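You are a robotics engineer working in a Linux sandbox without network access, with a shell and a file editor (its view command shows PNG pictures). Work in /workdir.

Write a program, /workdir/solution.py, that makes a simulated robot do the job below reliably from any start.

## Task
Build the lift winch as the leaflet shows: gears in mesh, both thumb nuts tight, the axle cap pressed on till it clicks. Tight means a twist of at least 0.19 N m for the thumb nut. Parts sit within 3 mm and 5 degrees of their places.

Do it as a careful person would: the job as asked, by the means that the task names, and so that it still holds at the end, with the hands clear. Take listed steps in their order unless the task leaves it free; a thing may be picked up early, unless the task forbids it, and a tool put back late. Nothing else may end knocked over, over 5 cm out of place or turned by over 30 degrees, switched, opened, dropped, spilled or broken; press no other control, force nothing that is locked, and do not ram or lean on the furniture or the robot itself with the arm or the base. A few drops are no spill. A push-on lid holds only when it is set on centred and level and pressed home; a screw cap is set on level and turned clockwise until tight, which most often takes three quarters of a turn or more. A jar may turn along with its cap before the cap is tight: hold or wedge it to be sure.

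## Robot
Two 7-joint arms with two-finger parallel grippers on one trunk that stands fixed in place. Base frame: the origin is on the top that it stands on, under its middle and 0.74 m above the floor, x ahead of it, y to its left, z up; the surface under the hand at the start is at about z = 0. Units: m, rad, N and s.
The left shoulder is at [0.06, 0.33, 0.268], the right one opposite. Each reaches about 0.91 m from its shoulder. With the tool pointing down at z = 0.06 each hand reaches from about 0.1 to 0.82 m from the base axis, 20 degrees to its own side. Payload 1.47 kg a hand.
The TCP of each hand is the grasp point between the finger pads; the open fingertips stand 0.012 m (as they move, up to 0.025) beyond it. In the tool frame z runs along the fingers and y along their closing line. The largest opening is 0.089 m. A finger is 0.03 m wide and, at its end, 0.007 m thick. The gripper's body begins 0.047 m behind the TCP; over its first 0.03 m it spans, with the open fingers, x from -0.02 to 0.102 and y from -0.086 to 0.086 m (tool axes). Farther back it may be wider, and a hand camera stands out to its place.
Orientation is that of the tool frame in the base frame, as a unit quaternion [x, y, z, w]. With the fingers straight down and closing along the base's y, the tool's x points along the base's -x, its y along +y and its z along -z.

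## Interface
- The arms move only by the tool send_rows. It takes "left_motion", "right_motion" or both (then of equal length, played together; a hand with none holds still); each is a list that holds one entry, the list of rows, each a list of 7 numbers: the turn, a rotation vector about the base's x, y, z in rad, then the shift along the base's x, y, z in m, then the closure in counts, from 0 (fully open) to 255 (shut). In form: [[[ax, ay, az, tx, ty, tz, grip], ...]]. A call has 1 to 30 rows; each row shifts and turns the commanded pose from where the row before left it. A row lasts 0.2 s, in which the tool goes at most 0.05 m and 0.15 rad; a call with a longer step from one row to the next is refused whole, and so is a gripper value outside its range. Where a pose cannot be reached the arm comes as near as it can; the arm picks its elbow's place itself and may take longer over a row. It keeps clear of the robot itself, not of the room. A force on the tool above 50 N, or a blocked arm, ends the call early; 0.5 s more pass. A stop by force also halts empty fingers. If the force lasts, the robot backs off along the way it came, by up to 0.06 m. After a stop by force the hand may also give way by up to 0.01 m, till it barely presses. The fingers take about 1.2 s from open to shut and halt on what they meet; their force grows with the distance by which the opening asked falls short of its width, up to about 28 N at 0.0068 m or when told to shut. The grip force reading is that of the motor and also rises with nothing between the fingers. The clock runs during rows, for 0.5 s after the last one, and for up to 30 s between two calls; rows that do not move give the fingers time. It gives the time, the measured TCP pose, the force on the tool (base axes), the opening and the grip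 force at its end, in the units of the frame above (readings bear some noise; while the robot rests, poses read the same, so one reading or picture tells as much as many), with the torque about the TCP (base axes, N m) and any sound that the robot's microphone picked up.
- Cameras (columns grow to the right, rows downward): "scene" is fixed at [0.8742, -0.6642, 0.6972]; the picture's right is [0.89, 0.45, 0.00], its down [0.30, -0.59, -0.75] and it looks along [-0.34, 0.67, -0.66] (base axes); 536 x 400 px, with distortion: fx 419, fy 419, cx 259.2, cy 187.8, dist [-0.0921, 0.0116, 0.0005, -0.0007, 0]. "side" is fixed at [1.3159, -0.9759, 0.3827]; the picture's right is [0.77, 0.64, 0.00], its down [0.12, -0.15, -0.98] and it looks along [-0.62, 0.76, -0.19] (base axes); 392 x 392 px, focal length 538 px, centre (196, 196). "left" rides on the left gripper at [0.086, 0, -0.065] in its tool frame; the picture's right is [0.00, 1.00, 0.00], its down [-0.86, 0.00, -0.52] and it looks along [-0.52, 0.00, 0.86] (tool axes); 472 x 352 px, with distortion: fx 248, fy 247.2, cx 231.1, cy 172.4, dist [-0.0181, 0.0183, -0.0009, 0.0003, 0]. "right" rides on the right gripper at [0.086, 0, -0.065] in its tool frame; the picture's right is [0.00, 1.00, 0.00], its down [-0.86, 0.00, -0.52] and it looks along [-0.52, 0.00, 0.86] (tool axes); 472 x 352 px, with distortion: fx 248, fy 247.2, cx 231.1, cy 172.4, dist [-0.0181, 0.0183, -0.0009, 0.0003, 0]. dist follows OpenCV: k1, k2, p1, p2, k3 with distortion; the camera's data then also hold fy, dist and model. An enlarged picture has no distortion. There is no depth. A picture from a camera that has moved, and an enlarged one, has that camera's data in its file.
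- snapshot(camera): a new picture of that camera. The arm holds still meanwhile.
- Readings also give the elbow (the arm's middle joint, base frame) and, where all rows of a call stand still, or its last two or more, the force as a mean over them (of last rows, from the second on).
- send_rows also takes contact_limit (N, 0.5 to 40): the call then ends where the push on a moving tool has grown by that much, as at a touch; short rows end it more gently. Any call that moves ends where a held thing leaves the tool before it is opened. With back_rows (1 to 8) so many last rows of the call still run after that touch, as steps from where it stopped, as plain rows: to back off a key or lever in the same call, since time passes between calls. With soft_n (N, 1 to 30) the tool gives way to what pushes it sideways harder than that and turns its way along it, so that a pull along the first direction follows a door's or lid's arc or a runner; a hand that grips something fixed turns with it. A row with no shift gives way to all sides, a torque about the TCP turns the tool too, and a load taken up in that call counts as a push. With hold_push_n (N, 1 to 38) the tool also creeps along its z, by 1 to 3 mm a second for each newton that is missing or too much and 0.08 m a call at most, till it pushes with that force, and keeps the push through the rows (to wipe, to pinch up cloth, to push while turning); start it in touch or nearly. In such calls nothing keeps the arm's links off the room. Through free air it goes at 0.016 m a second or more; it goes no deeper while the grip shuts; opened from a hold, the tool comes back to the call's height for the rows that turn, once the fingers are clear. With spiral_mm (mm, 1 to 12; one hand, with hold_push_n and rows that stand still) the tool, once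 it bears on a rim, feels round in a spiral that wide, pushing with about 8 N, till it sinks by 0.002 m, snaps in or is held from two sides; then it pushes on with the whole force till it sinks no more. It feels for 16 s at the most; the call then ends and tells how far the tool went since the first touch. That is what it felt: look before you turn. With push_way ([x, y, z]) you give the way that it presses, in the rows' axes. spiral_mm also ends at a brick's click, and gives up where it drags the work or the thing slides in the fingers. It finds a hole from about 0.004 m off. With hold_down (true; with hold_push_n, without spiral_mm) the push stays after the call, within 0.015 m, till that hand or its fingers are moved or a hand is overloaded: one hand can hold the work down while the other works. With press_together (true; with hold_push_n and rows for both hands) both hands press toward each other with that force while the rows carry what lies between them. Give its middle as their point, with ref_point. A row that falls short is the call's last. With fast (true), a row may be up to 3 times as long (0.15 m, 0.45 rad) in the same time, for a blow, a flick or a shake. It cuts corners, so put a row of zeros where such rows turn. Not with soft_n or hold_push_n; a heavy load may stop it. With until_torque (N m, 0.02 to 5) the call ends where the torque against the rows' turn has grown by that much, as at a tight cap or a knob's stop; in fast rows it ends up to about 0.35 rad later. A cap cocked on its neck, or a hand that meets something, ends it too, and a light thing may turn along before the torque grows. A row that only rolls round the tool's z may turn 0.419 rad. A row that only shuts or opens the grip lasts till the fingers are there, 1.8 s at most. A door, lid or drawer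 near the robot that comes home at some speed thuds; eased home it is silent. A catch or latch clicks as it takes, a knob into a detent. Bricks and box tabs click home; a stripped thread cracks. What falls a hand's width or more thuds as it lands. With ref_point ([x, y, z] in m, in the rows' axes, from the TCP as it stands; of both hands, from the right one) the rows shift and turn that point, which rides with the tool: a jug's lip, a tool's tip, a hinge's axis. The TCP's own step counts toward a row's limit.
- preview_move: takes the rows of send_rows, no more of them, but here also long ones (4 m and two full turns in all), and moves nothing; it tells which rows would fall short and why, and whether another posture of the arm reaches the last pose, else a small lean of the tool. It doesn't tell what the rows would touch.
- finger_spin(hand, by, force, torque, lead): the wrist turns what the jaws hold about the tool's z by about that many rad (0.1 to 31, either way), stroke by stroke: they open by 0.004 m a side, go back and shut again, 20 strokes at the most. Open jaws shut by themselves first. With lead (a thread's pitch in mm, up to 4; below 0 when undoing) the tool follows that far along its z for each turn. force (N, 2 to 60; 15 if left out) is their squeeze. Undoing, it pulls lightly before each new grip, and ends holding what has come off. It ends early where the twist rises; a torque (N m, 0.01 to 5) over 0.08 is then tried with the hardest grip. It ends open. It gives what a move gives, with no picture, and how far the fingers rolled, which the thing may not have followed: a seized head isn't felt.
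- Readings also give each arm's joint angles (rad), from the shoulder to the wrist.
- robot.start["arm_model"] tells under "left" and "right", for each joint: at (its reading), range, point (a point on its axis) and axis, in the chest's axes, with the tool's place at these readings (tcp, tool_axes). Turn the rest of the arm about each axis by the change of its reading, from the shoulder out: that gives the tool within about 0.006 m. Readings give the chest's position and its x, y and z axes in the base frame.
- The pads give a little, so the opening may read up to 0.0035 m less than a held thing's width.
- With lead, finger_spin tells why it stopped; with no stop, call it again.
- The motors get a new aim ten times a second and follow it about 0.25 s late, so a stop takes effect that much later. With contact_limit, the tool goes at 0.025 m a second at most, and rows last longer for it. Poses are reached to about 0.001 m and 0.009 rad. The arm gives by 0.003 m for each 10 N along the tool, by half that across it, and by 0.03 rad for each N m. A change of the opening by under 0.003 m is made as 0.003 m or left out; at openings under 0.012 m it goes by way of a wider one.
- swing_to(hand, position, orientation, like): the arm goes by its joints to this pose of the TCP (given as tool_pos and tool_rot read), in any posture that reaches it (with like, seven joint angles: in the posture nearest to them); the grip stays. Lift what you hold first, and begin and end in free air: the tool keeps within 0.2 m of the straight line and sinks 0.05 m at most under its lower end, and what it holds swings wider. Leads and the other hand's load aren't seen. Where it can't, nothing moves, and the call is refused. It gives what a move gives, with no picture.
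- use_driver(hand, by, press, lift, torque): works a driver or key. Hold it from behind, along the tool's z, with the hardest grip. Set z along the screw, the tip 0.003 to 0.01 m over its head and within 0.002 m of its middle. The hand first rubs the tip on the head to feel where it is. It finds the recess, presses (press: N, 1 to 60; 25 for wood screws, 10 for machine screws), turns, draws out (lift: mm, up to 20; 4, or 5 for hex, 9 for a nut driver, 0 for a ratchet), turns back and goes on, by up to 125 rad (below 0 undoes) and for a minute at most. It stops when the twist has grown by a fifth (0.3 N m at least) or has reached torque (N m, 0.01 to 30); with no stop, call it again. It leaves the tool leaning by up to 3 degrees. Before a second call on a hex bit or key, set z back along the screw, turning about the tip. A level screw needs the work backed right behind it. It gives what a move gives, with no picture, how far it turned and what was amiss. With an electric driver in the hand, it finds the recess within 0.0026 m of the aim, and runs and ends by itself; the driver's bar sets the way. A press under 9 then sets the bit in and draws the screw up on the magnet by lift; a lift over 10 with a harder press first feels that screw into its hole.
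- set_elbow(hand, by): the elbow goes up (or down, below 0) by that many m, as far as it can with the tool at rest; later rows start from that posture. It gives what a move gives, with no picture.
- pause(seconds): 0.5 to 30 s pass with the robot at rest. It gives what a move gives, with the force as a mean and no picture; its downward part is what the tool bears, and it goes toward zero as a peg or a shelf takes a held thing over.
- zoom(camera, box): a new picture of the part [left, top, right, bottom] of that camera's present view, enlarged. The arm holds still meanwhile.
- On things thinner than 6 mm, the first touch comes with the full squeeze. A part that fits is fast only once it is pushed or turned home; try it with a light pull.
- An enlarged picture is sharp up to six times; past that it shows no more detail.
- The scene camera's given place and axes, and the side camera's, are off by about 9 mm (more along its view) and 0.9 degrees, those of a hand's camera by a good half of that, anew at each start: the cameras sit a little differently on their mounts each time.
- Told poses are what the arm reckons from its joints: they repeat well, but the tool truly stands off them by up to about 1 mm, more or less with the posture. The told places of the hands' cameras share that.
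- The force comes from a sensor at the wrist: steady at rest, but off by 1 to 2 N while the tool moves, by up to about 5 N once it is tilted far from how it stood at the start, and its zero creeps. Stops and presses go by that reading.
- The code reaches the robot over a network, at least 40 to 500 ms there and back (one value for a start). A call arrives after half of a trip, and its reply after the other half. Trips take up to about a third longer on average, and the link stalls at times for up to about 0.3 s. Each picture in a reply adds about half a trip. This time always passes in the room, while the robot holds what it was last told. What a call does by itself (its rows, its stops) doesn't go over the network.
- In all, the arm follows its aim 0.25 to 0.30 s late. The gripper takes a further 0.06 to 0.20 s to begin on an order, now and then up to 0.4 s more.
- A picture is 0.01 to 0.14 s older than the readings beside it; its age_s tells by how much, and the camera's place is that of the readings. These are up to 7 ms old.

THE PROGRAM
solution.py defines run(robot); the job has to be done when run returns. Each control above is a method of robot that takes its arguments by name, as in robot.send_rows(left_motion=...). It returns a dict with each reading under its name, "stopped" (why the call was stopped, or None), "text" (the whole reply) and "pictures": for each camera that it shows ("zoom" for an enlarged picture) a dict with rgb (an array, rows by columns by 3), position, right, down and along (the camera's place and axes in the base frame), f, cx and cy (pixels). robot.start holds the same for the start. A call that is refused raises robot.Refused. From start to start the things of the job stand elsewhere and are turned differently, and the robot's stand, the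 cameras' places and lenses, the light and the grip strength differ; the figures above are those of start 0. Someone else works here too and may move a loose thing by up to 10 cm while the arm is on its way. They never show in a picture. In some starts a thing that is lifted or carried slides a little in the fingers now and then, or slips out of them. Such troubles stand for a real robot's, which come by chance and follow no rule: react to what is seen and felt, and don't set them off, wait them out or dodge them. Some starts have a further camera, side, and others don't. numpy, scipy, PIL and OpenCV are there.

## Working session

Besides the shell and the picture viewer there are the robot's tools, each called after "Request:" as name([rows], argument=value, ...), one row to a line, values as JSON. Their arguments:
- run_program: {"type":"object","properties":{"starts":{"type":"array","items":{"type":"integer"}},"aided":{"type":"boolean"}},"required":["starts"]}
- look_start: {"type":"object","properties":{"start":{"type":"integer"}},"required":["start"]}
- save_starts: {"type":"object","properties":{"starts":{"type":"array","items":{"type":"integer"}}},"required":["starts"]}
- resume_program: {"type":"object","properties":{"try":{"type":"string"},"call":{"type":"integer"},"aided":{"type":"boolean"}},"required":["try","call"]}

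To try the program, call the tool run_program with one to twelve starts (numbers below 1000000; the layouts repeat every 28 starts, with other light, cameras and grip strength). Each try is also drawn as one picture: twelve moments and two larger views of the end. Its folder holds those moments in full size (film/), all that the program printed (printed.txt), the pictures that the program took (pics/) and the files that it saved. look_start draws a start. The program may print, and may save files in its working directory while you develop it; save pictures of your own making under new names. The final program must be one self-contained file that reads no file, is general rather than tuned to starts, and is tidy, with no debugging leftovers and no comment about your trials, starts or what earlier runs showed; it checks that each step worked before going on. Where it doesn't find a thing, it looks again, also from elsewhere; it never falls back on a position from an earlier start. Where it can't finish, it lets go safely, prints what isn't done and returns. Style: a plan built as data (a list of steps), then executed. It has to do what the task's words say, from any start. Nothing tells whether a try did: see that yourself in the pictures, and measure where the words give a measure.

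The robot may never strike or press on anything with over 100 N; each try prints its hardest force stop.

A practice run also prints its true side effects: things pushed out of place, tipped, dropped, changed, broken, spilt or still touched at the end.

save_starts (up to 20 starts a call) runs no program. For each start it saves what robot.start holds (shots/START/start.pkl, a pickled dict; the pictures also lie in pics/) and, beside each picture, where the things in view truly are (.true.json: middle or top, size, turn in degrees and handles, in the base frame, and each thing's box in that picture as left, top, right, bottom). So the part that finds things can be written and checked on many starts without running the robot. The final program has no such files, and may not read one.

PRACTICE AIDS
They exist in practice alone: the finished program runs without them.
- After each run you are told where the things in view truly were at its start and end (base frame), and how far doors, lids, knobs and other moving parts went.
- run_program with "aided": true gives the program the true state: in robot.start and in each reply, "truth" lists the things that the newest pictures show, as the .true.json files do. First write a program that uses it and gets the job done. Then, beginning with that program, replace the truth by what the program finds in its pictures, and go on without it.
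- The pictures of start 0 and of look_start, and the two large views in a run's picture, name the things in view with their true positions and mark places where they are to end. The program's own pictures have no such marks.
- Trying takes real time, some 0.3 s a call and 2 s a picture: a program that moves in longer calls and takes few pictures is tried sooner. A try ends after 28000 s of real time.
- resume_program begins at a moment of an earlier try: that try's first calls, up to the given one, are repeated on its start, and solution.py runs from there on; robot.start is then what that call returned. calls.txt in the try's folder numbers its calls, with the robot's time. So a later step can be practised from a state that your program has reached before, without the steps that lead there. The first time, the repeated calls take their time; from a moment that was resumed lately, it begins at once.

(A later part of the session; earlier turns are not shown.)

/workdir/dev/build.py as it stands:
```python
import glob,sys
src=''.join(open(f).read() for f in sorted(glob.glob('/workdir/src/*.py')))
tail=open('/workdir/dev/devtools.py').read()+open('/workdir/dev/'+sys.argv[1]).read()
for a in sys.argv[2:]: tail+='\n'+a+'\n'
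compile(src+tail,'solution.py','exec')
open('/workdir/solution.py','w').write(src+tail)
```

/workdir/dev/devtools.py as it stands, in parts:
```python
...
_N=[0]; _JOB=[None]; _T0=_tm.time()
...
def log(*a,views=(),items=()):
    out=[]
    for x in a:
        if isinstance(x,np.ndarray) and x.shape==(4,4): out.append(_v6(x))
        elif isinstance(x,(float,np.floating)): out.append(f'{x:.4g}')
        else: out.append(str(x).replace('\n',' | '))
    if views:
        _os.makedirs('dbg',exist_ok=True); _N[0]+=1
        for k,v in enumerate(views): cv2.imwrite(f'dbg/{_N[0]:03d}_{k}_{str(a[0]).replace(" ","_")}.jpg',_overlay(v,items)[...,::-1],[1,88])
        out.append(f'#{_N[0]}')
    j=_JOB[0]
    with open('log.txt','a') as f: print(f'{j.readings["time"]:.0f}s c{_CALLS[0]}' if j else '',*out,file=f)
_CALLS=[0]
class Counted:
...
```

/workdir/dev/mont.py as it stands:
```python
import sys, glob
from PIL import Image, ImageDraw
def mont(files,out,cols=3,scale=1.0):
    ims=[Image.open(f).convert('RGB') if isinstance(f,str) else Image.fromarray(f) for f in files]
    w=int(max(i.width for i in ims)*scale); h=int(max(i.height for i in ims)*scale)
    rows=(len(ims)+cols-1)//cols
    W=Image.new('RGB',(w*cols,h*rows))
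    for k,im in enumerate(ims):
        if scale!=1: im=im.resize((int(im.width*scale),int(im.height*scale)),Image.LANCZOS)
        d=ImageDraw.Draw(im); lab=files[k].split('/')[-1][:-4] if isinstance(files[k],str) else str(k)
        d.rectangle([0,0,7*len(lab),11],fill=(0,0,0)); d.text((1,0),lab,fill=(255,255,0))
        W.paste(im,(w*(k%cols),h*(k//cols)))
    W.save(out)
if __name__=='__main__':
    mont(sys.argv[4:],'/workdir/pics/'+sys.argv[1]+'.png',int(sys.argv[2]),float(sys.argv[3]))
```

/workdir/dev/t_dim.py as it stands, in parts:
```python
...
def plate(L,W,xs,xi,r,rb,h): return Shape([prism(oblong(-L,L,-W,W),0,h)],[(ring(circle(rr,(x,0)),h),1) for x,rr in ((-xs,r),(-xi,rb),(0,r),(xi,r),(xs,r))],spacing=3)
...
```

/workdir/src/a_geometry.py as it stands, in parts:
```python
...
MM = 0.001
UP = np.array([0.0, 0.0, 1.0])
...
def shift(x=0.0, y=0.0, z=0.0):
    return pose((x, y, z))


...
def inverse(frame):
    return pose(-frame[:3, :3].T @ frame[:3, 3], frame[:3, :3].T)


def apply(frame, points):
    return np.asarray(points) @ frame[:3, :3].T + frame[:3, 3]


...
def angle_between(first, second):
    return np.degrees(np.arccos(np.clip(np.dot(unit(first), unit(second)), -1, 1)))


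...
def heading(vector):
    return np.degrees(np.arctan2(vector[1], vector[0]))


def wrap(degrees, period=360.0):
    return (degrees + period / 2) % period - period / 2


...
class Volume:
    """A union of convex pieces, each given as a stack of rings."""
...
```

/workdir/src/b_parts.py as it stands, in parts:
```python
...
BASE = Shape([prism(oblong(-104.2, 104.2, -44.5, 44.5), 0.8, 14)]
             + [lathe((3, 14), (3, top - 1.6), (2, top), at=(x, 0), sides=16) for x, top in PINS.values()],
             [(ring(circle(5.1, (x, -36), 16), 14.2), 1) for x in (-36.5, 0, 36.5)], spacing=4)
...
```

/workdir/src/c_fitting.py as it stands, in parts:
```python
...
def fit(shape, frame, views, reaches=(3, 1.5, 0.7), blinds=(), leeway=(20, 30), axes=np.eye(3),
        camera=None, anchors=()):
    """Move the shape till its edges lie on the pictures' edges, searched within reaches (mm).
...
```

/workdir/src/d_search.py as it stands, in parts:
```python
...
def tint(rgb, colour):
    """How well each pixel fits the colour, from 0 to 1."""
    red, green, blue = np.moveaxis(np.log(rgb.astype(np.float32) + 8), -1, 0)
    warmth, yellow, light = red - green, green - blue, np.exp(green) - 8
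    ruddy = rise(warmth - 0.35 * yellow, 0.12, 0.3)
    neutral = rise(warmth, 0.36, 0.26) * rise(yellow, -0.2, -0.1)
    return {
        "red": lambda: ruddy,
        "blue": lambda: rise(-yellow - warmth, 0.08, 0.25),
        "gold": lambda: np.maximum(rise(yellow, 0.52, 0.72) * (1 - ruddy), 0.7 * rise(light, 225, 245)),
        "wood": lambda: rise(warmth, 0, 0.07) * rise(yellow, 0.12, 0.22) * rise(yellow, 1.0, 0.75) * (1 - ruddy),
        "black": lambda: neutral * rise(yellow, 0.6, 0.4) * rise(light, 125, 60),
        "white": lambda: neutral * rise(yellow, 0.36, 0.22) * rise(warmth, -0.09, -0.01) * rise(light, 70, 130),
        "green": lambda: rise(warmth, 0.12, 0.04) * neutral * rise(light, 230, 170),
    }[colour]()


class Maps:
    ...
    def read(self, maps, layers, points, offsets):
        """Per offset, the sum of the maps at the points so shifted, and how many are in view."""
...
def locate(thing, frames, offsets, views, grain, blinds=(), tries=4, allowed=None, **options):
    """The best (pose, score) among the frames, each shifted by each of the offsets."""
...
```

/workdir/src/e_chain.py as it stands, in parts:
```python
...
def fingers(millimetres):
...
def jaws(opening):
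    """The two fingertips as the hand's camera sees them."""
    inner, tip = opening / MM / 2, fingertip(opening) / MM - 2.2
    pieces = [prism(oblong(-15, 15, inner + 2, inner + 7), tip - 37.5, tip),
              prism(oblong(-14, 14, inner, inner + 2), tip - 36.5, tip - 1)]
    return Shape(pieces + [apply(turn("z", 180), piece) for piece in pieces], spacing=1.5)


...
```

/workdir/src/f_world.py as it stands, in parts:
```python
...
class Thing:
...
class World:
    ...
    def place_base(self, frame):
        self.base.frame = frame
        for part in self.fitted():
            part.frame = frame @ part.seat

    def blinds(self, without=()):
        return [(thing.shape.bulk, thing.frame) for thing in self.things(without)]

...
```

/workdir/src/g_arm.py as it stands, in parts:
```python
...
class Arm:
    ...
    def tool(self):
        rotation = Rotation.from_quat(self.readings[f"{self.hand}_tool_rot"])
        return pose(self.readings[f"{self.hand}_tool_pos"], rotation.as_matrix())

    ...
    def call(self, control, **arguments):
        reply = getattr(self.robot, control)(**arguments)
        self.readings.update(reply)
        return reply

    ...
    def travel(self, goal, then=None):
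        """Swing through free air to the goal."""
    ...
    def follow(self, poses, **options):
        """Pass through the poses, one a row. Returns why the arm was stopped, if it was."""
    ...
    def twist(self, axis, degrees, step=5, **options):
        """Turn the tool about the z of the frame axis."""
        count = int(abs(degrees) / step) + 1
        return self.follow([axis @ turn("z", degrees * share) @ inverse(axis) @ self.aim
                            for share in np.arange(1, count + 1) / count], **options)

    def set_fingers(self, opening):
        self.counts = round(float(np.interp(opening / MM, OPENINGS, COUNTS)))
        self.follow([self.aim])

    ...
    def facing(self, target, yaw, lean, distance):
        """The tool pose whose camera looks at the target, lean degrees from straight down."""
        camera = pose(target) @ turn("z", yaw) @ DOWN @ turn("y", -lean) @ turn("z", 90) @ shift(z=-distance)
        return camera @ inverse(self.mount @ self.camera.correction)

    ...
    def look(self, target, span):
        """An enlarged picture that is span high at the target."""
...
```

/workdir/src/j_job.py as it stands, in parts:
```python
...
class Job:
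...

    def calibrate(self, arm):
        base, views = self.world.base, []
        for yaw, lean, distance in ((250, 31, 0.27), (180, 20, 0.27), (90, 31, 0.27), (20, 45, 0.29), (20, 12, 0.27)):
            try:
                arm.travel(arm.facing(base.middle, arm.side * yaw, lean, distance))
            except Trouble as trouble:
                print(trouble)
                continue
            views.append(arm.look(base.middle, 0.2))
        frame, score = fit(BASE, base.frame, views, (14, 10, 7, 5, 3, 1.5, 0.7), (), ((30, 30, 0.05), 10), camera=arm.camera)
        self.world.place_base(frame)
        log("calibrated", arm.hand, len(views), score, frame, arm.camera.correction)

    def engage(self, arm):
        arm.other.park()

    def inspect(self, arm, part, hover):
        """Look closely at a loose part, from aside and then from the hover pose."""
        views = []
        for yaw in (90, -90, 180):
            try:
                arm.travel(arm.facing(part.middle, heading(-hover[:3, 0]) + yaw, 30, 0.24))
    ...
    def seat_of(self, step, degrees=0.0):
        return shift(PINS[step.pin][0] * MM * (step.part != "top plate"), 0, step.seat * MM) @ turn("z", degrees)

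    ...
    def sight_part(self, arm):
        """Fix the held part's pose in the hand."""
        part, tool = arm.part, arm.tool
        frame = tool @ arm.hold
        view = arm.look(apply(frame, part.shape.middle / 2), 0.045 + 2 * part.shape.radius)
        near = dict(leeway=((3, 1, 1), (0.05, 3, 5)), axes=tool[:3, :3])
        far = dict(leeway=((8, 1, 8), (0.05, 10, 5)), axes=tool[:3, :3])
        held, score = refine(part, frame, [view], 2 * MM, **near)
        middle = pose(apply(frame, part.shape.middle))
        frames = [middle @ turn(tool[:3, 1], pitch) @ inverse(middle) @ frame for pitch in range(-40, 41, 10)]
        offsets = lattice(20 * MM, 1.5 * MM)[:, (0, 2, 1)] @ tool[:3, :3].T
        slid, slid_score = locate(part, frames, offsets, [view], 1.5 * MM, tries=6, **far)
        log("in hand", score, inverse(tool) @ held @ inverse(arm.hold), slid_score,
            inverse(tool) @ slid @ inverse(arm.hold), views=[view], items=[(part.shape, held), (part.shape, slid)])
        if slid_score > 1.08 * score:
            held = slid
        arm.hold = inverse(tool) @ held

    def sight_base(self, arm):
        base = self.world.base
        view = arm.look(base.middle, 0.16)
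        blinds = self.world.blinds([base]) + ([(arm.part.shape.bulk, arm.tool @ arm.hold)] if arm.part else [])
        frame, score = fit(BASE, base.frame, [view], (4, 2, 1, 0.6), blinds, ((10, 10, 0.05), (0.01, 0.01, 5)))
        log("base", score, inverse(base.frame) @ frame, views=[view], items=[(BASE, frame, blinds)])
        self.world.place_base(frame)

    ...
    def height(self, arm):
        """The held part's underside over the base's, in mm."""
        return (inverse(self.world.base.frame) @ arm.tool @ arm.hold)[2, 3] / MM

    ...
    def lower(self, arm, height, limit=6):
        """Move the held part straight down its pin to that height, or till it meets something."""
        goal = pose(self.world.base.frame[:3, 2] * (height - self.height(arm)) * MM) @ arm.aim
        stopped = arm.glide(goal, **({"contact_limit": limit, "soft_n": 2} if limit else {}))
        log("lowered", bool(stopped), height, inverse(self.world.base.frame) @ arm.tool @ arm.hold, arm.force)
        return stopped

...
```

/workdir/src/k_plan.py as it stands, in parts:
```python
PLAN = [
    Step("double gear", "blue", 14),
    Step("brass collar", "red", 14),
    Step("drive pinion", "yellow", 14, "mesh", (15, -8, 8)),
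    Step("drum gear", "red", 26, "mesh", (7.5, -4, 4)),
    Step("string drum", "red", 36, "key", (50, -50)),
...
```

```bash
cd /workdir && python - <<'E'
s=open('src/j_job.py').read()
a=s.index('    def calibrate('); b=s.index('    def engage(')
s=s[:a]+'''    def calibrate(self, arm):
        base, views, anchors = self.world.base, [], []
        arm.set_fingers(40 * MM)
        for yaw, lean, distance in ((250, 31, 0.27), (180, 20, 0.27), (90, 31, 0.27), (20, 45, 0.29), (20, 12, 0.27)):
            try:
                arm.travel(arm.facing(base.middle, arm.side * yaw, lean, distance))
            except Trouble as trouble:
                print(trouble)
                continue
            views.append(arm.look(base.middle, 0.2))
            if len(views) in (2, 3):
                view = arm.look(apply(arm.tool, (0, 0, 5 * MM)), 0.06)
                view.blinds = []
                anchors.append((jaws(arm.opening), arm.tool, view))
        frame, score = fit(BASE, base.frame, views, (14, 10, 7, 5, 3, 1.5, 0.7), camera=arm.camera)
        frame, score = fit(BASE, frame, views, (4, 3, 2, 1, 0.6), camera=arm.camera, anchors=anchors)
        self.world.place_base(frame)
        log("calibrated", arm.hand, len(views), score, frame, arm.camera.correction,
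            [round(fit(*a[:2], [a[2]], (0.6,), leeway=(0.01, 0.01))[1], 2) for a in anchors])

'''+s[b:]
s=s.replace('''        if slid_score > 1.08 * score:''','''        moved = np.linalg.norm((slid - frame)[:3, 3]) / (30 * MM) + angle_between(slid[:3, 2], frame[:3, 2]) / 45
        if slid_score > (1.05 + 0.5 * moved ** 2) * score:''')
open('src/j_job.py','w').write(s)
E
python dev/build.py run_aided.py LAST=9
```

```text
(no output)
```

Request:
run_program(starts=[7], aided=true)

```text
start 7: the program ran to its end; ended at 671 s after 313 calls; force stops 0; side effects: none; picture: runs/017_start7/film.png
truly, at the start (base frame, m): winch base middle [0.465, -0.07, 0.061], turned 90.0 degrees; double gear middle [0.413, -0.275, 0.023], turned -93.0 degrees; drive pinion middle [0.5, -0.301, 0.049], turned 104.0 degrees; brass collar middle [0.469, -0.254, 0.018], turned 129.0 degrees; drum gear middle [0.636, -0.286, 0.021], turned -21.0 degrees; string drum middle [0.481, -0.435, 0.014], turned 137.0 degrees; white spacer middle [0.603, 0.228, 0.026], turned -70.0 degrees; black pillar middle [0.354, 0.077, 0.026], turned 103.0 degrees; black pillar middle [0.569, 0.162, 0.038], turned 83.0 degrees; top plate middle [0.6, -0.07, 0.025], turned 90.0 degrees; winch crank middle [0.591, -0.219, 0.029], turned -43.0 degrees; thumb nut middle [0.487, 0.066, 0.018], turned 54.0 degrees; thumb nut middle [0.561, 0.311, 0.006], turned 139.0 degrees; axle cap middle [0.69, 0.01, 0.007], turned 149.0 degrees; winch leaflet middle [0.211, 0.039, 0.133], turned 84.0 degrees; winch project board middle [0.525, -0.07, 0.011], turned 90.0 degrees
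truly, at the end (base frame, m): winch base middle [0.465, -0.07, 0.061], turned 90.0 degrees; double gear middle [0.465, -0.07, 0.037], turned 92.0 degrees; drive pinion middle [0.465, -0.106, 0.063], turned -2.0 degrees; brass collar middle [0.465, -0.033, 0.032], turned 67.0 degrees; drum gear middle [0.465, -0.033, 0.047], turned -89.0 degrees; string drum middle [0.516, -0.493, 0.02], turned -150.0 degrees; white spacer middle [0.466, -0.07, 0.062], turned 109.0 degrees; black pillar middle [0.465, -0.154, 0.052], turned 113.0 degrees; black pillar middle [0.465, 0.015, 0.052], turned -161.0 degrees; top plate middle [0.464, -0.07, 0.081], turned 90.0 degrees; winch crank middle [0.591, -0.219, 0.029], turned -43.0 degrees; thumb nut middle [0.465, -0.155, 0.091], turned 4.0 degrees; thumb nut middle [0.561, 0.311, 0.006], turned 139.0 degrees; axle cap middle [0.69, 0.01, 0.007], turned 149.0 degrees; winch project board middle [0.525, -0.07, 0.011], turned 90.0 degrees; winch leaflet middle [0.211, 0.039, 0.133], turned 84.0 degrees
real 882.2966456413269
```

```bash
cd /workdir && cat runs/017_start7/log.txt | grep -v -e ' base ' -e ' plan ' -e 'reached' | sed 's/-0\.0/0/g; s/ 0\.0/ 0/g' | cut -c1-700
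```

```text
19s c14 calibrated left 5 0.6353 [463.9 -70.7 12.2 0 0.1 89.9] [-2.5 2.4 -2.6 0.9 -0.1 0] [0.6, 0.63]
37s c28 calibrated right 5 0.5748 [464.2 -69.9 10.4 0.2 0.2 89.8] [2.1 2.6 -5.8 0 -0.2 0.3] [0.09, 0.57]
37s c28 ===== 0 double gear on the blue
58s c32 inspected double gear 0.4202 [0.2 0 -1.1 0 0 -3.1] #1
65s c38 gripped double gear 0277 0276 [0.5 0.1 -0.8 0 0 0.1] [-0.4 -0.1  0.2]
73s c42 in hand 0.3679 [-0.8 0.9 0.6 0 -0.1 -0.4] 0.238 [-10.2 0.7 13.5 0.1 -10.1 0.6] #2
76s c46 touch [0.1 0 0 0 0 0] [0.5 -0.3 -8.2 -0.2 -0.4 0.1] False [-0.1 -0.2 -0.1]
79s c47 lowered True 11 [0.7 -0.5 13.6 -0.3 -0.5 0.1] [ 0.  -0.1  0.3]
82s c50 verified 0.3162 [0 0 -0.2 0 0 -1.6] #4
82s c50 ===== 1 brass collar on the red
97s c54 inspected brass collar 0.7306 [0.4 0.3 -1.1 0 0 -0.3] #5
110s c60 gripped brass collar 0148 016 [0.5 0.1 -0.6 -0.2 0.2 0.3] [-0.6 -0.4  0.7]
115s c64 in hand 0.7925 [-0.8 0.1 0.3 0 -0.4 0] 0.8362 [-2.8 0 3.1 0 -2.3 -0.1] #6
119s c68 touch [-0.1 0 0 0 0 0] [-0.3 0.5 -8.4 -0.2 0 0.2] False [ 2.2 -0.6  0.4]
122s c69 lowered True 11 [36.3 0.3 13.6 -0.1 0 -14.7] [1.6 0.2 1.1]
125s c72 verified 0.4049 [0 0 0.4 0 0 -4.1] #8
125s c72 ===== 2 drive pinion on the yellow
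140s c76 inspected drive pinion 0.4299 [0.2 0.7 -1.8 0 0 90.7] #9
150s c82 gripped drive pinion 014 014 [0.1 0.2 0.5 0.3 0 0.3] [-0.4 -0.2 -0.4]
156s c86 in hand 0.4975 [-1.2 1.0 0.8 0 0.8 0.3] 0.4962 [-4.7 0.8 3.1 0 0.1 1.2] #10
159s c90 touch [0.1 0 0 0 0 0] [0.4 0.5 -8.0 0.3 -0.3 -0.1] False [0.5 0.4 0.1]
163s c91 lowered True 11 [-35.3 0.4 12.9 0.4 -0.2 -0.1] [0.4 0.1 0.9]
165s c94 verified 0.3425 [0.0 0 0.2 0 0 -2.7] #12
165s c94 ===== 3 drum gear on the red
174s c98 inspected drum gear 0.6212 [-0.8 0.1 -1.2 0 0 -0.7] #13
185s c104 gripped drum gear 0515 0516 [0.1 0 0.3 0.5 -0.1 0] [-0.1 -1.  -0.1]
187s c105 TROUBLE the right arm was stopped: stopped in row 5 (right hand): the held thing left the tool; the commanded pose is now the measured one
204s c113 inspected drum gear 0.6311 [-0.9 0.3 -1.2 0 0 -1.5] #14
215s c119 gripped drum gear 0 0516 [-0.6 -0.2 -0.1 -0.2 0 0] [-0.2  0.   0.1]
215s c119 TROUBLE the fingers did not close on the drum gear
232s c128 inspected drum gear 0.5539 [-0.3 -0.1 -1.1 0 0 -0.6] #15
243s c134 gripped drum gear 0515 0516 [0.3 -0.2 0.1 -0.4 -0.2 0.5] [-0.4 -0.5  0.6]
249s c138 in hand 0.5256 [-0.4 1.0 0.6 0 0.6 -0.1] 0.5303 [-0.7 1.0 0.9 0 0.4 0.1] #16
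253s c142 touch [-0.1 0 0 0 0 0] [0.1 0.3 -8.1 -0.1 -0.3 0.1] False [-0.2  0.  -0.3]
255s c143 lowered True 23 [36.3 -0.2 25.4 -0.4 0.2 -179.9] [-1.1 -0.5  1.2]
258s c146 verified 0.3477 [0.0 0 -0.6 0 0 2.7] #18
258s c146 ===== 4 string drum on the red
270s c150 inspected string drum 0.6907 [-0.3 0.3 -0.5 0 0 0.6] #19
278s c156 gripped string drum 0395 04 [-0.3 -0.6 -0.3 0 0.2 -0.2] [-0.7 -0.2  0.1]
280s c157 TROUBLE the right arm was stopped: stopped in row 5 (right hand): the held thing left the tool; the commanded pose is now the measured one
294s c166 inspected string drum 0.1151 [0.2 0.5 -2.2 0 0 -2.8] #20
302s c172 gripped string drum 028 04 [0.2 -0.2 -0.5 0.1 0.1 0.1] [ 0.  -0.4  0.3]
302s c172 TROUBLE the fingers did not close on the string drum
317s c181 inspected string drum 0.114 [0.5 0.7 -3.4 0 0 -4.7] #21
324s c187 gripped string drum 028 04 [-0.7 0.1 -0.7 -0.1 0 -0.2] [-0.2 -0.2  0.3]
324s c187 TROUBLE the fingers did not close on the string drum
330s c192 ===== 5 white spacer on the blue
343s c196 inspected white spacer 0.7343 [0.7 -0.5 0.4 0 0 5.3] #22
350s c202 gripped white spacer 014 014 [0.1 -0.2 -0.9 -0.1 0.2 0.3] [-0.3 -0.2  0.8]
357s c206 in hand 0.1859 [-0.3 0.1 0.5 0 -0.3 1.7] 0.2713 [5.2 0.3 21.1 0.7 -32.1 2.8] #23
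361s c210 touch [0.1 0 0 0 0 0] [-1.1 0 -3.1 0.3 0.2 0.2] True [-0.1 -1.8  0.7]
362s c211 lowered False 72.27 [-1.2 0.4 71.9 -0.1 0.3 0.1] [ 1.1 -4.  -0.7]
364s c213 touch [0.7 0.1 0 0 0 0] [1.3 -0.3 1.6 -0.1 0.1 0.1] True [-0.5  0.   1. ]
364s c214 lowered False 76.97 [1.8 0 77.3 0.3 -0.1 0.1] [-0.5 -0.4  0.4]
367s c216 touch [0.1 0.4 0 0 0 0] [-0.8 0 -5.6 -0.1 0 -0.1] True [-0.2 -2.4  0.2]
368s c217 lowered True 33 [-0.6 -0.4 58.7 -0.2 -0.1 -0.1] [ 0.2 -2.5 -0.8]
370s c220 verified 0.4924 [0 0 -0.3 0 0 6.3] #25
370s c220 ===== 6 black pillar on the front stud
391s c224 inspected black pillar 0.8352 [-0.2 0.6 0.2 0 0 -16.5] #26
398s c230 gripped black pillar 0171 018 [0 -0.2 0.3 0.1 0.1 -0.2] [-0.4 -0.3  1.1]
403s c234 in hand 0.666 [0.1 0.2 0.3 0 -0.4 0.7] 0.6777 [-4.2 0.5 4.1 0 -2.6 0] #27
407s c238 touch [0.1 0 0 0 0 0] [0 0.6 -8.6 0.1 0.3 -0.1] False [-0.2 -0.6  0.5]
410s c239 lowered True 11 [-85.7 0 16.3 0.1 0.3 -0.1] [-0.6 -1.   1.9]
413s c242 verified 0.5053 [0 0 0.1 0 0 8.5] #29
413s c242 ===== 7 black pillar on the back stud
434s c246 inspected black pillar 0.8943 [-0.9 0.3 0.5 0 0 -2.3] #30
442s c252 gripped black pillar 0179 018 [-0.4 0.2 0.6 0.2 -0.3 0] [-0.1  0.1  0.7]
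448s c256 in hand 0.8616 [0.4 -0.5 0.6 0 0.4 2.5] 0.8764 [-0.2 -0.5 1.1 0.2 0.7 -1.9] #31
451s c260 touch [0.1 0 0 0 0 0] [0.2 0.7 0.8 0.1 -0.2 0.1] True [-0.5  0.8  0.8]
452s c261 lowered False 90.16 [84.0 0.1 90.4 0.3 0 105.1] [-0.5 -0.2  0.8]
454s c263 touch [-0.3 -0.4 0 0 0 0] [0 -0.8 -8.0 -0.1 0.1 -0.3] False [-0.7  0.3  1. ]
458s c264 lowered True 11 [85.8 -0.1 15.4 0.1 -0.1 104.7] [-0.9  0.2  1.8]
460s c267 verified 0.1716 [0.0 0 0.6 0 0 -2.3] #33
460s c267 ===== 8 top plate on the yellow
465s c271 inspected top plate 0.9063 [-0.6 1.0 0.4 0 0 -0.1] #34
475s c277 gripped top plate 03 03 [0.2 0.6 -0.7 0.2 -0.4 0.1] [-0.3  0.4  0.9]
479s c281 in hand 0.7693 [-0.4 0.3 -0.1 0 0.6 0] 0.7694 [-0.4 0.3 -0.1 0 0.6 0] #35
483s c285 touch [0.0 0 0 0 0 0] [-0.8 0.2 -8.6 0.4 -0.3 0.1] False [-1.6  0.4  0.1]
484s c286 lowered True 62 [-0.9 -0.1 77.2 0.2 0 0.4] [-1.1  0.2  0. ]
486s c289 verified 0.5283 [0 0.1 0.5 0 0 0.3] #37
486s c289 ===== 9 thumb nut on the front stud
492s c293 inspected thumb nut 0.7475 [-1.0 0.1 0.2 0 0 -0.5] #38
500s c299 gripped thumb nut 0232 0246 [-0.5 0.1 -0.8 -0.3 -0.1 0.4] [-0.3  0.5  1. ]
506s c303 in hand 0.5286 [0.1 0.1 0.8 0 2.9 0] 0.7382 [-3.4 0.3 5.5 0 -0.1 -0.4] #39
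509s c307 touch [-0.1 0 0 0 0 0] [0.1 0.1 -3.7 0 -0.4 0.2] False [-0.8  0.4  0. ]
571s c308 spun None 76.37 time: 570.7 | left_tool_pos: [0.4635, -0.1558, 0.1222] | left_tool_rot: [0.345, 0.939, 006, 003] | left_ft_force: [0.0, -0.1, 1.0] | left_mean force: [03, 08, 0.86] | left_ft_torque: [0.0, 03, 01] | left_gripper_width: 0356 | left_gripper_force: 0.1 | left_joint angles: [0.408, 0.777, 0.681, 1.393, -0.51, 1.162, -2.69] | left_elbow: [0.262, 0.2058, 0.448] | right_tool_pos: [0.4199, -0.4696, 0.2997] | right_tool_rot: [0.867, 0.498, 001, 0] | right_ft_force: [-0.2, 0.3, -0.2] | right_mean force: [-0.11, 0.21, -0.16] | right_ft_torque: [05, 03, 01] | right_gripper_width: 0596 | right_gripper_force: 0.1 | right_joint angles: [0.155, -0.353, -0.449, 2.15, -0.154, 1.314, 
631s c309 spun None 74.78 time: 630.7 | left_tool_pos: [0.4637, -0.156, 0.1206] | left_tool_rot: [0.427, 0.904, 009, 0] | left_ft_force: [0.0, -0.1, 0.5] | left_mean force: [04, 0, 0.5] | left_ft_torque: [0.0, 01, 01] | left_gripper_width: 0356 | left_gripper_force: 0.1 | left_joint angles: [0.365, 0.803, 0.756, 1.398, -0.581, 1.175, -2.827] | left_elbow: [0.2691, 0.2119, 0.444] | right_tool_pos: [0.4199, -0.4697, 0.2997] | right_tool_rot: [0.867, 0.498, 001, 0] | right_ft_force: [-0.2, 0, 0] | right_mean force: [-0.16, 01, -0.11] | right_ft_torque: [01, 03, 01] | right_gripper_width: 0596 | right_gripper_force: 0 | right_joint angles: [0.154, -0.353, -0.447, 2.15, -0.154, 1.314, -1.272] | r
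668s c310 spun the grip shut on nothing 77.15 time: 668.4 | left_tool_pos: [0.4635, -0.1569, 0.1229] | left_tool_rot: [-0.526, 0.85, 009, 008] | left_ft_force: [0.1, 0.1, 0.7] | left_mean force: [0.29, -0.16, 1.63] | left_ft_torque: [01, 0, 01] | left_gripper_width: 0 | left_gripper_force: 17.7 | left_joint angles: [0.592, 0.709, 0.414, 1.389, -0.314, 1.124, -0.976] | left_elbow: [0.2371, 0.186, 0.459] | right_tool_pos: [0.4199, -0.4697, 0.2997] | right_tool_rot: [0.867, 0.498, 001, 0] | right_ft_force: [-0.3, -0.2, -0.1] | right_mean force: [-0.28, -0.13, -0.13] | right_ft_torque: [0.03, 03, 01] | right_gripper_width: 0596 | right_gripper_force: 0 | right_joint angles: [0.154, -0.353, -0.44
671s c313 verified 0.5778 [0.0 -0.1 0.9 0 0 0.1] #41
```

```bash
cd /workdir
grep spun runs/017_start7/log.txt | sed 's/.*right_joint angles//' | cut -c1-400; grep -e 'plan' runs/017_start7/log.txt | tail -2 | cut -c1-250; ls runs/017_start7/ runs/017_start7/film; python dev/mont.py m 3 0.9 runs/017_start7/dbg/{006,023,039,035,041,020}_0*
```

```text
: [0.155, -0.353, -0.449, 2.15, -0.154, 1.314, -1.272] | right_elbow: [0.0069, -0.361, 0.559] | chest position: [-0.0001, 0.0001, 0.268] | chest axes: [[1.0, 0.0, 0.0], [0.0, 1.0, 0.0], [0.0, 0.0, 1.0]] | fingers rolled: 14.835 | strokes: 6
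: [0.154, -0.353, -0.447, 2.15, -0.154, 1.314, -1.272] | right_elbow: [0.0069, -0.361, 0.559] | chest position: [-0.0001, 0.0001, 0.268] | chest axes: [[1.0, 0.0, 0.0], [0.0, 1.0, 0.0], [0.0, 0.0, 1.0]] | fingers rolled: 15.882 | strokes: 6
: [0.154, -0.353, -0.447, 2.15, -0.154, 1.314, -1.272] | right_elbow: [0.0069, -0.361, 0.559] | chest position: [-0.0001, 0.0001, 0.268] | chest axes: [[1.0, 0.0, 0.0], [0.0, 1.0, 0.0], [0.0, 0.0, 1.0]] | fingers rolled: 4.974 | strokes: 3 | stopped: the grip shut on nothing
465s c271 plan top plate on the yellow left 0.375 [-0.0 0.0 26.1 0.0 180.0 0.0] [599.0 -70.6 47.6 127.2 -127.4 0.0] [463.4 -71.9 101.5 127.1 -127.3 -0.3]
492s c293 plan thumb nut on the front stud left 0.8602 [-0.0 0.0 29.3 0.0 180.0 0.0] [486.3 65.2 42.0 -148.8 -101.3 0.0] [463.3 -154.2 112.6 126.7 -127.6 -0.3]
runs/017_start7/:
calls.txt
dbg
film
film.png
log.txt
pics
printed.txt
solution.py
state0.pkl
state1.pkl
state2.pkl
state3.pkl
state4.pkl
state5.pkl
state6.pkl
state7.pkl
state8.pkl
state9.pkl

runs/017_start7/film:
00_0s.png
01_28s.png
02_73s.png
03_110s.png
04_144s.png
05_184s.png
06_222s.png
07_283s.png
08_325s.png
09_388s.png
10_508s.png
11_671s.png
```

View /workdir/pics/m.png

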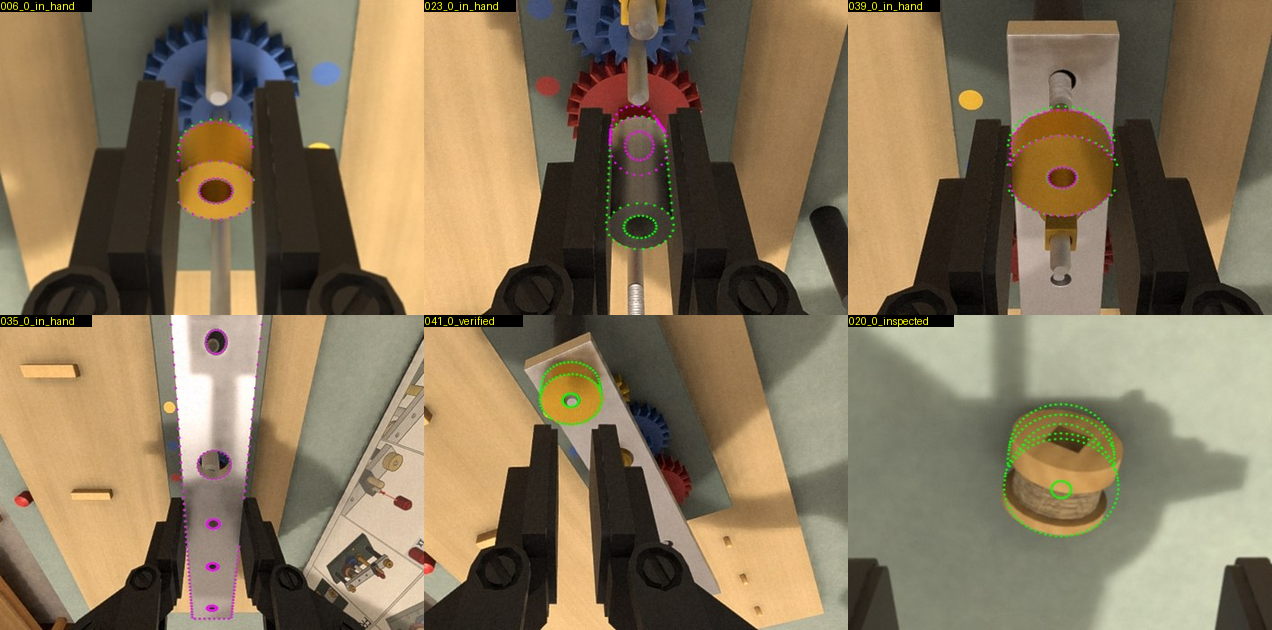

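```bash
cd /workdir && python - <<'E'
s=open('src/d_search.py').read()
s=s.replace('''        "green": lambda''','''        "any": lambda: np.ones_like(light),
        "green": lambda''')
open('src/d_search.py','w').write(s)
s=open('src/j_job.py').read()
s=s.replace('''        part, tool = arm.part, arm.tool
        frame = tool @ arm.hold
        view = arm.look(apply(frame, part.shape.middle / 2), 0.045 + 2 * part.shape.radius)
''','''        part, tool = Thing(arm.part.name, arm.part.shape, "any"), arm.tool
        frame = tool @ arm.hold
        view = arm.look(apply(frame, part.shape.middle / 2), 0.045 + 2 * part.shape.radius)
        view.blinds.append((Volume(fingers(arm.opening / MM - 2.5)), tool @ shift(z=-2.2 * MM)))
''')
open('src/j_job.py','w').write(s)
E
cat > dev/x_nut.py <<'E'
def screw(self,arm,step):
    part=arm.part; base=self.world.base
    self.lower(arm,step.seat-2)
    def meas(tag):
        seat=base.frame@self.seat_of(step)
        v=arm.look(apply(seat,(0,0,.01)),.07); v.blinds.append((Volume(fingers(arm.opening/MM-2.5)),arm.tool))
        f,s=locate(Thing('n',part.shape,'any'),[seat],np.outer(np.arange(-1,15,1)*MM,UP),[v],1*MM,leeway=((.5,.5,5),(.01,.01,1)))
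        log(tag,'nut',inverse(base.frame)@f,s,'tool',inverse(base.frame)@arm.tool,arm.force,views=[v],items=[(part.shape,f)])
    meas('set')
    for k in range(14):
        r=arm.call('finger_spin',hand=arm.hand,by=3.0,force=20,torque=.3,lead=2.0); arm.aim=arm.tool
        log('spun',r['text'].split('chest axes')[1][50:],{k:v for k,v in r.items() if 'roll' in k or k=='stopped'}); meas('m')
        if r['stopped']: break
    self.sight_base(arm)
Job.screw=screw
E
cat dev/run_aided.py dev/x_nut.py > dev/tmp.py; grep '===== 9' runs/017_start7/log.txt; python dev/build.py tmp.py LAST=9 "RESUME=('017_start7',9)"
```

```text
486s c289 ===== 9 thumb nut on the front stud
```

Request:
resume_program(try="017_start7", call=289, aided=true)

```text
start 7: the program ran to its end; ended at 782 s after 50 calls; force stops 0; side effects: none; picture: runs/018_start7/film.png
truly, at the start (base frame, m): winch base middle [0.465, -0.07, 0.061], turned 90.0 degrees; double gear middle [0.413, -0.275, 0.023], turned -93.0 degrees; drive pinion middle [0.5, -0.301, 0.049], turned 104.0 degrees; brass collar middle [0.469, -0.254, 0.018], turned 129.0 degrees; drum gear middle [0.636, -0.286, 0.021], turned -21.0 degrees; string drum middle [0.481, -0.435, 0.014], turned 137.0 degrees; white spacer middle [0.603, 0.228, 0.026], turned -70.0 degrees; black pillar middle [0.354, 0.077, 0.026], turned 103.0 degrees; black pillar middle [0.569, 0.162, 0.038], turned 83.0 degrees; top plate middle [0.6, -0.07, 0.025], turned 90.0 degrees; winch crank middle [0.591, -0.219, 0.029], turned -43.0 degrees; thumb nut middle [0.487, 0.066, 0.018], turned 54.0 degrees; thumb nut middle [0.561, 0.311, 0.006], turned 139.0 degrees; axle cap middle [0.69, 0.01, 0.007], turned 149.0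 degrees; winch leaflet middle [0.211, 0.039, 0.133], turned 84.0 degrees; winch project board middle [0.525, -0.07, 0.011], turned 90.0 degrees
truly, at the end (base frame, m): winch base middle [0.465, -0.07, 0.061], turned 90.0 degrees; double gear middle [0.465, -0.07, 0.037], turned 92.0 degrees; drive pinion middle [0.465, -0.106, 0.063], turned -2.0 degrees; brass collar middle [0.465, -0.033, 0.032], turned 67.0 degrees; drum gear middle [0.465, -0.033, 0.047], turned -89.0 degrees; string drum middle [0.516, -0.493, 0.02], turned -150.0 degrees; white spacer middle [0.466, -0.07, 0.062], turned 109.0 degrees; black pillar middle [0.465, -0.154, 0.051], turned 113.0 degrees; black pillar middle [0.465, 0.015, 0.052], turned -161.0 degrees; top plate middle [0.464, -0.07, 0.081], turned 90.0 degrees; winch crank middle [0.591, -0.219, 0.029], turned -43.0 degrees; thumb nut middle [0.465, -0.155, 0.09], turned -109.0 degrees; thumb nut middle [0.561, 0.311, 0.006], turned 139.0 degrees; axle cap middle [0.69, 0.01, 0.007], turned 149.0 degrees; winch project board middle [0.525, -0.07, 0.011], turned 90.0 degrees; winch leaflet middle [0.211, 0.039, 0.133], turned 84.0 degrees
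real 1010.8049130439758
```

```bash
cd /workdir && cat runs/018_start7/log.txt | sed 's/-0\.0 /0 /g; s/ 0\.0 / 0 /g' | cut -c1-250;  python dev/mont.py m 3 0.9 runs/018_start7/dbg/{002,004,005,007,010,018}_0*
```

```text
486s c289 ===== 9 thumb nut on the front stud
492s c293 inspected thumb nut 0.7901 [-0.9 0.1 0.5 0 0.0 0.6] #1
492s c293 plan thumb nut on the front stud left 1.022 [0 0 29.3 0 180.0 0.0] [486.4 65.3 42.3 -159.9 -82.6 0.0] [463.3 -154.2 112.6 126.7 -127.6 -0.3]
499s c299 gripped thumb nut 0.0249 0.0246 [-0.6 0 0.2 0.1 0.1 -0.1] [-0.5  0.3  0.7]
505s c303 in hand 0.6874 [-1.3 0.8 0.6 0 1.5 1.0] 0.8357 [-3.5 0.9 3.6 0 -0.8 0.3] #2
505s c304 base 0.4754 [0.8 -1.0 0 0 0 -0.4] #3
508s c307 touch [-0.1 0 0 0 0.0 0.0] [-0.2 -1.0 -4.8 -0.4 0.1 -0.1] False [-0.5 -0.1  0.6]
509s c308 lowered True 71 [-84.9 0.7 77.7 0 -0.4 179.9] [-0.4  0.1  1.3]
509s c309 set nut [-85.2 -0.1 79.8 0 0 -0.0] 0.7986 tool [-87.6 -0.4 110.5 0.3 -179.2 -0.4] [-0.4  0.1  1.3] #4
526s c310 spun 0]] | fingers rolled: 3.002 | strokes: 3 {'stopped': None, 'fingers rolled': 3.002}
526s c311 m nut [-85.3 -0.2 80.2 0 0.0 0.0] 0.2388 tool [-87.8 0.2 110.1 -78.3 -161.2 -0.3] [-0.5 -0.3  0.6] #5
542s c312 spun 0]] | fingers rolled: 3.002 | strokes: 2 {'stopped': None, 'fingers rolled': 3.002}
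542s c313 m nut [-85.3 0.1 82.0 0 0 0.0] 0.2193 tool [-87.1 -0.8 109.1 -141.2 -110.5 0.1] [-0.1  0.1  0.6] #6
564s c314 spun 0]] | fingers rolled: 3.002 | strokes: 3 {'stopped': None, 'fingers rolled': 3.002}
564s c315 m nut [-85.4 0.1 81.2 0 0 -0.0] 0.2222 tool [-87.0 -1.2 108.8 -133.2 -119.8 -0.4] [-0.2  0.1  0.4] #7
588s c316 spun 0]] | fingers rolled: 3.002 | strokes: 3 {'stopped': None, 'fingers rolled': 3.002}
588s c317 m nut [-85.1 0 80.5 0 0 0.0] 0.1741 tool [-87.2 -1.0 108.4 -124.9 -128.5 -0.7] [-0.1 -0.4  0.3] #8
610s c318 spun 0]] | fingers rolled: 3.002 | strokes: 3 {'stopped': None, 'fingers rolled': 3.002}
610s c319 m nut [-85.1 -0.1 79.3 0 0.0 0.0] 0.1663 tool [-87.6 -0.4 108.4 -115.6 -137.2 -1.5] [-0.2  0.1  0.6] #9
626s c320 spun 0]] | fingers rolled: 3.002 | strokes: 2 {'stopped': None, 'fingers rolled': 3.002}
626s c321 m nut [-85.5 0.2 80.5 0 0 0.0] 0.5092 tool [-87.5 -0.8 108.0 -163.8 -72.1 -1.0] [-0.1  0.   0.7] #10
650s c322 spun 0]] | fingers rolled: 3.002 | strokes: 3 {'stopped': None, 'fingers rolled': 3.002}
650s c323 m nut [-85.2 -0.1 77.9 0 0.0 0.0] 0.2188 tool [-87.5 -1.1 107.9 -96.2 -151.9 -2.2] [ 0.  -0.2  0.5] #11
667s c324 spun 0]] | fingers rolled: 3.002 | strokes: 2 {'stopped': None, 'fingers rolled': 3.002}
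667s c325 m nut [-85.4 0.2 79.7 0 0 -0.0] 0.3728 tool [-87.6 -1.1 107.6 -152.7 -93.6 -1.9] [ 0.1 -0.1  0.8] #12
690s c326 spun 0]] | fingers rolled: 3.002 | strokes: 3 {'stopped': None, 'fingers rolled': 3.002}
690s c327 m nut [-85.3 0.1 78.8 0 0.0 0.0] 0.2889 tool [-87.6 -0.9 107.2 -146.1 -103.8 -2.3] [0.2 0.1 0.3] #13
711s c328 spun 0]] | fingers rolled: 3.002 | strokes: 3 {'stopped': None, 'fingers rolled': 3.002}
711s c329 m nut [-85.4 0.1 78.2 0 0 0.0] 0.2848 tool [-87.6 -1.2 106.3 -138.7 -114.1 -2.2] [-0.5  0.2  0.3] #14
734s c330 spun 0]] | fingers rolled: 3.002 | strokes: 3 {'stopped': None, 'fingers rolled': 3.002}
734s c331 m nut [-85.2 0.1 77.3 0 0 -0.0] 0.1966 tool [-87.8 -1.3 105.6 -130.8 -123.0 -2.4] [0.1 0.3 0.3] #15
756s c332 spun 0]] | fingers rolled: 3.002 | strokes: 3 {'stopped': None, 'fingers rolled': 3.002}
756s c333 m nut [-85.2 0 76.9 0 0 0.0] 0.1829 tool [-87.9 -0.9 105.1 -122.6 -131.8 -2.5] [0.3 0.4 0.7] #16
780s c334 spun 0]] | fingers rolled: 2.409 | strokes: 3 | stopped: the twist at the wrist rose to the torque asked for {'stopped': 'the twist at the wrist rose to the torque asked for', 'fingers rolled': 2.409}
780s c335 m nut [-85.2 0 76.2 0 0 -0.0] 0.1772 tool [-87.9 -1.5 104.9 -126.0 -128.1 -2.1] [0.  0.  0.5] #17
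780s c336 base 0.4311 [-1.2 -0.7 0 0.0 0 1.0] #18
780s c336 reached [-85.3 -1.7 72.1 -0.3 -0.9 89.6]
782s c339 base after 0.5162 [-0.4 0.2 0 0.0 0 -0.4]
782s c339 verified 0.7122 [0 0.1 1.7 0 0 0.8] #19
```

View /workdir/pics/m.png

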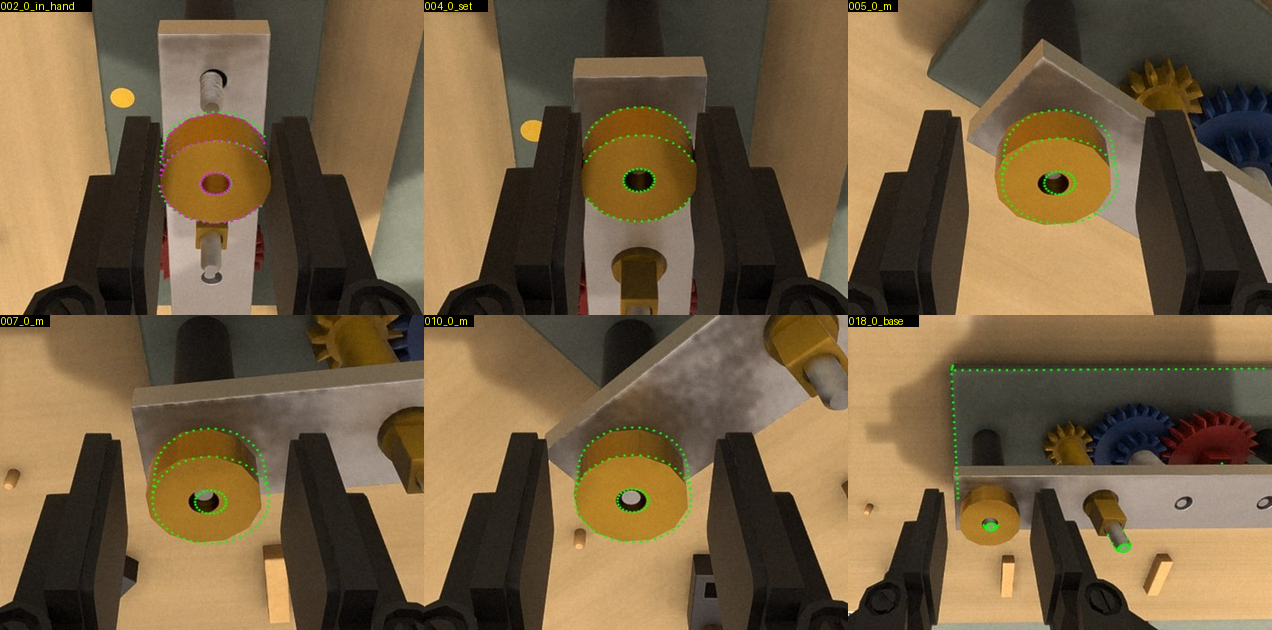

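```bash
cd /workdir
python - <<'E'
s=open('dev/devtools.py').read()
s=s.replace('''        out.append(f'#{_N[0]}')
''','''        out.append(f'#{_N[0]}')
        _pk.dump(dict(a=[x for x in a if isinstance(x,(str,float,np.ndarray))],items=[it[1] for it in items],views=[dict(rgb=v.rgb,f=v.f,centre=v.centre,pose=v.pose,blinds=[(b.pieces,f) for b,f in v.blinds]) for v in views],
            arms=[(m.tool,m.opening,m.hold,m.part and m.part.name) for m in _JOB[0].arms] if _JOB[0] else None),open(f'dbg/{_N[0]:03d}.pkl','wb'))
''')
open('dev/devtools.py','w').write(s)
s=open('src/j_job.py').read()
s=s.replace("slid_score > (1.05 + 0.5 * moved ** 2) * score","slid_score > (1.3 + 0.5 * moved ** 2) * score")
s=s.replace("(4, 2, 1, 0.6), blinds, ((10, 10, 0.05), (0.01, 0.01, 5)))","(4, 2, 1, 0.6), blinds, ((10, 10, 1), (0.01, 0.01, 5)))")
open('src/j_job.py','w').write(s)
E
cat > dev/x_crank.py <<'E'
def key(self,arm,step):
    base=self.world.base; pin=[p for p in self.world.parts if p.name=='drive pinion'][0]
    rel=lambda: inverse(base.frame)@arm.tool@arm.hold
    log('pinion seat',pin.seat)
    def pic(tag):
        v=arm.look(apply(arm.tool@arm.hold,(0,0,0)),.06); log(tag,rel(),arm.force,np.array(self.readings[arm.hand+'_ft_torque']),views=[v],items=[(arm.part.shape,arm.tool@arm.hold),(pin.shape,pin.frame)])
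    for d in (0,*np.diff((0,6,-6,12,-12))):
        if d:
            self.lower(arm,self.height(arm)+3,None); arm.twist(arm.aim@arm.hold,d)
        self.lower(arm,step.seat-3); pic('touch')
        if self.height(arm)<step.seat+4: break
    else:
        arm.twist(arm.aim@arm.hold,12)
        st=arm.follow([arm.aim]*4,hold_push_n=6,spiral_mm=2); log(st,self.readings['text'].split('chest axes')[1][50:]); pic('spiral')
    log('turn',arm.twist(arm.aim@arm.hold,20,until_torque=.15)); pic('turned')
    log('turn',arm.twist(arm.aim@arm.hold,wrap(-90-heading(rel()[:3,0])),until_torque=.15)); pic('turned')
Job.key=key
def press(self,arm,step):
    base=self.world.base; rel=lambda: inverse(base.frame)@arm.tool@arm.hold
    def pic(tag):
        v=arm.look(apply(arm.tool@arm.hold,(0,0,0)),.06); log(tag,rel(),arm.force,self.readings['text'].split('chest axes')[1][50:],views=[v],items=[(arm.part.shape,arm.tool@arm.hold)])
    self.lower(arm,step.seat-3); pic('set')
    for n in (8,14,20,28,36):
        st=arm.follow([arm.aim]*8,hold_push_n=n); log(n,st,{k:v for k,v in self.readings.items() if 'sound' in k or 'hear' in k or 'mic' in k},self.readings['text'].split('chest axes')[1][50:]); pic('pressed')
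Job.press=press
del PLAN[9:11]
E
cat dev/run_aided.py dev/x_crank.py > dev/tmp.py; python dev/build.py tmp.py "RESUME=('017_start7',9)"
```

```text
(no output)
```

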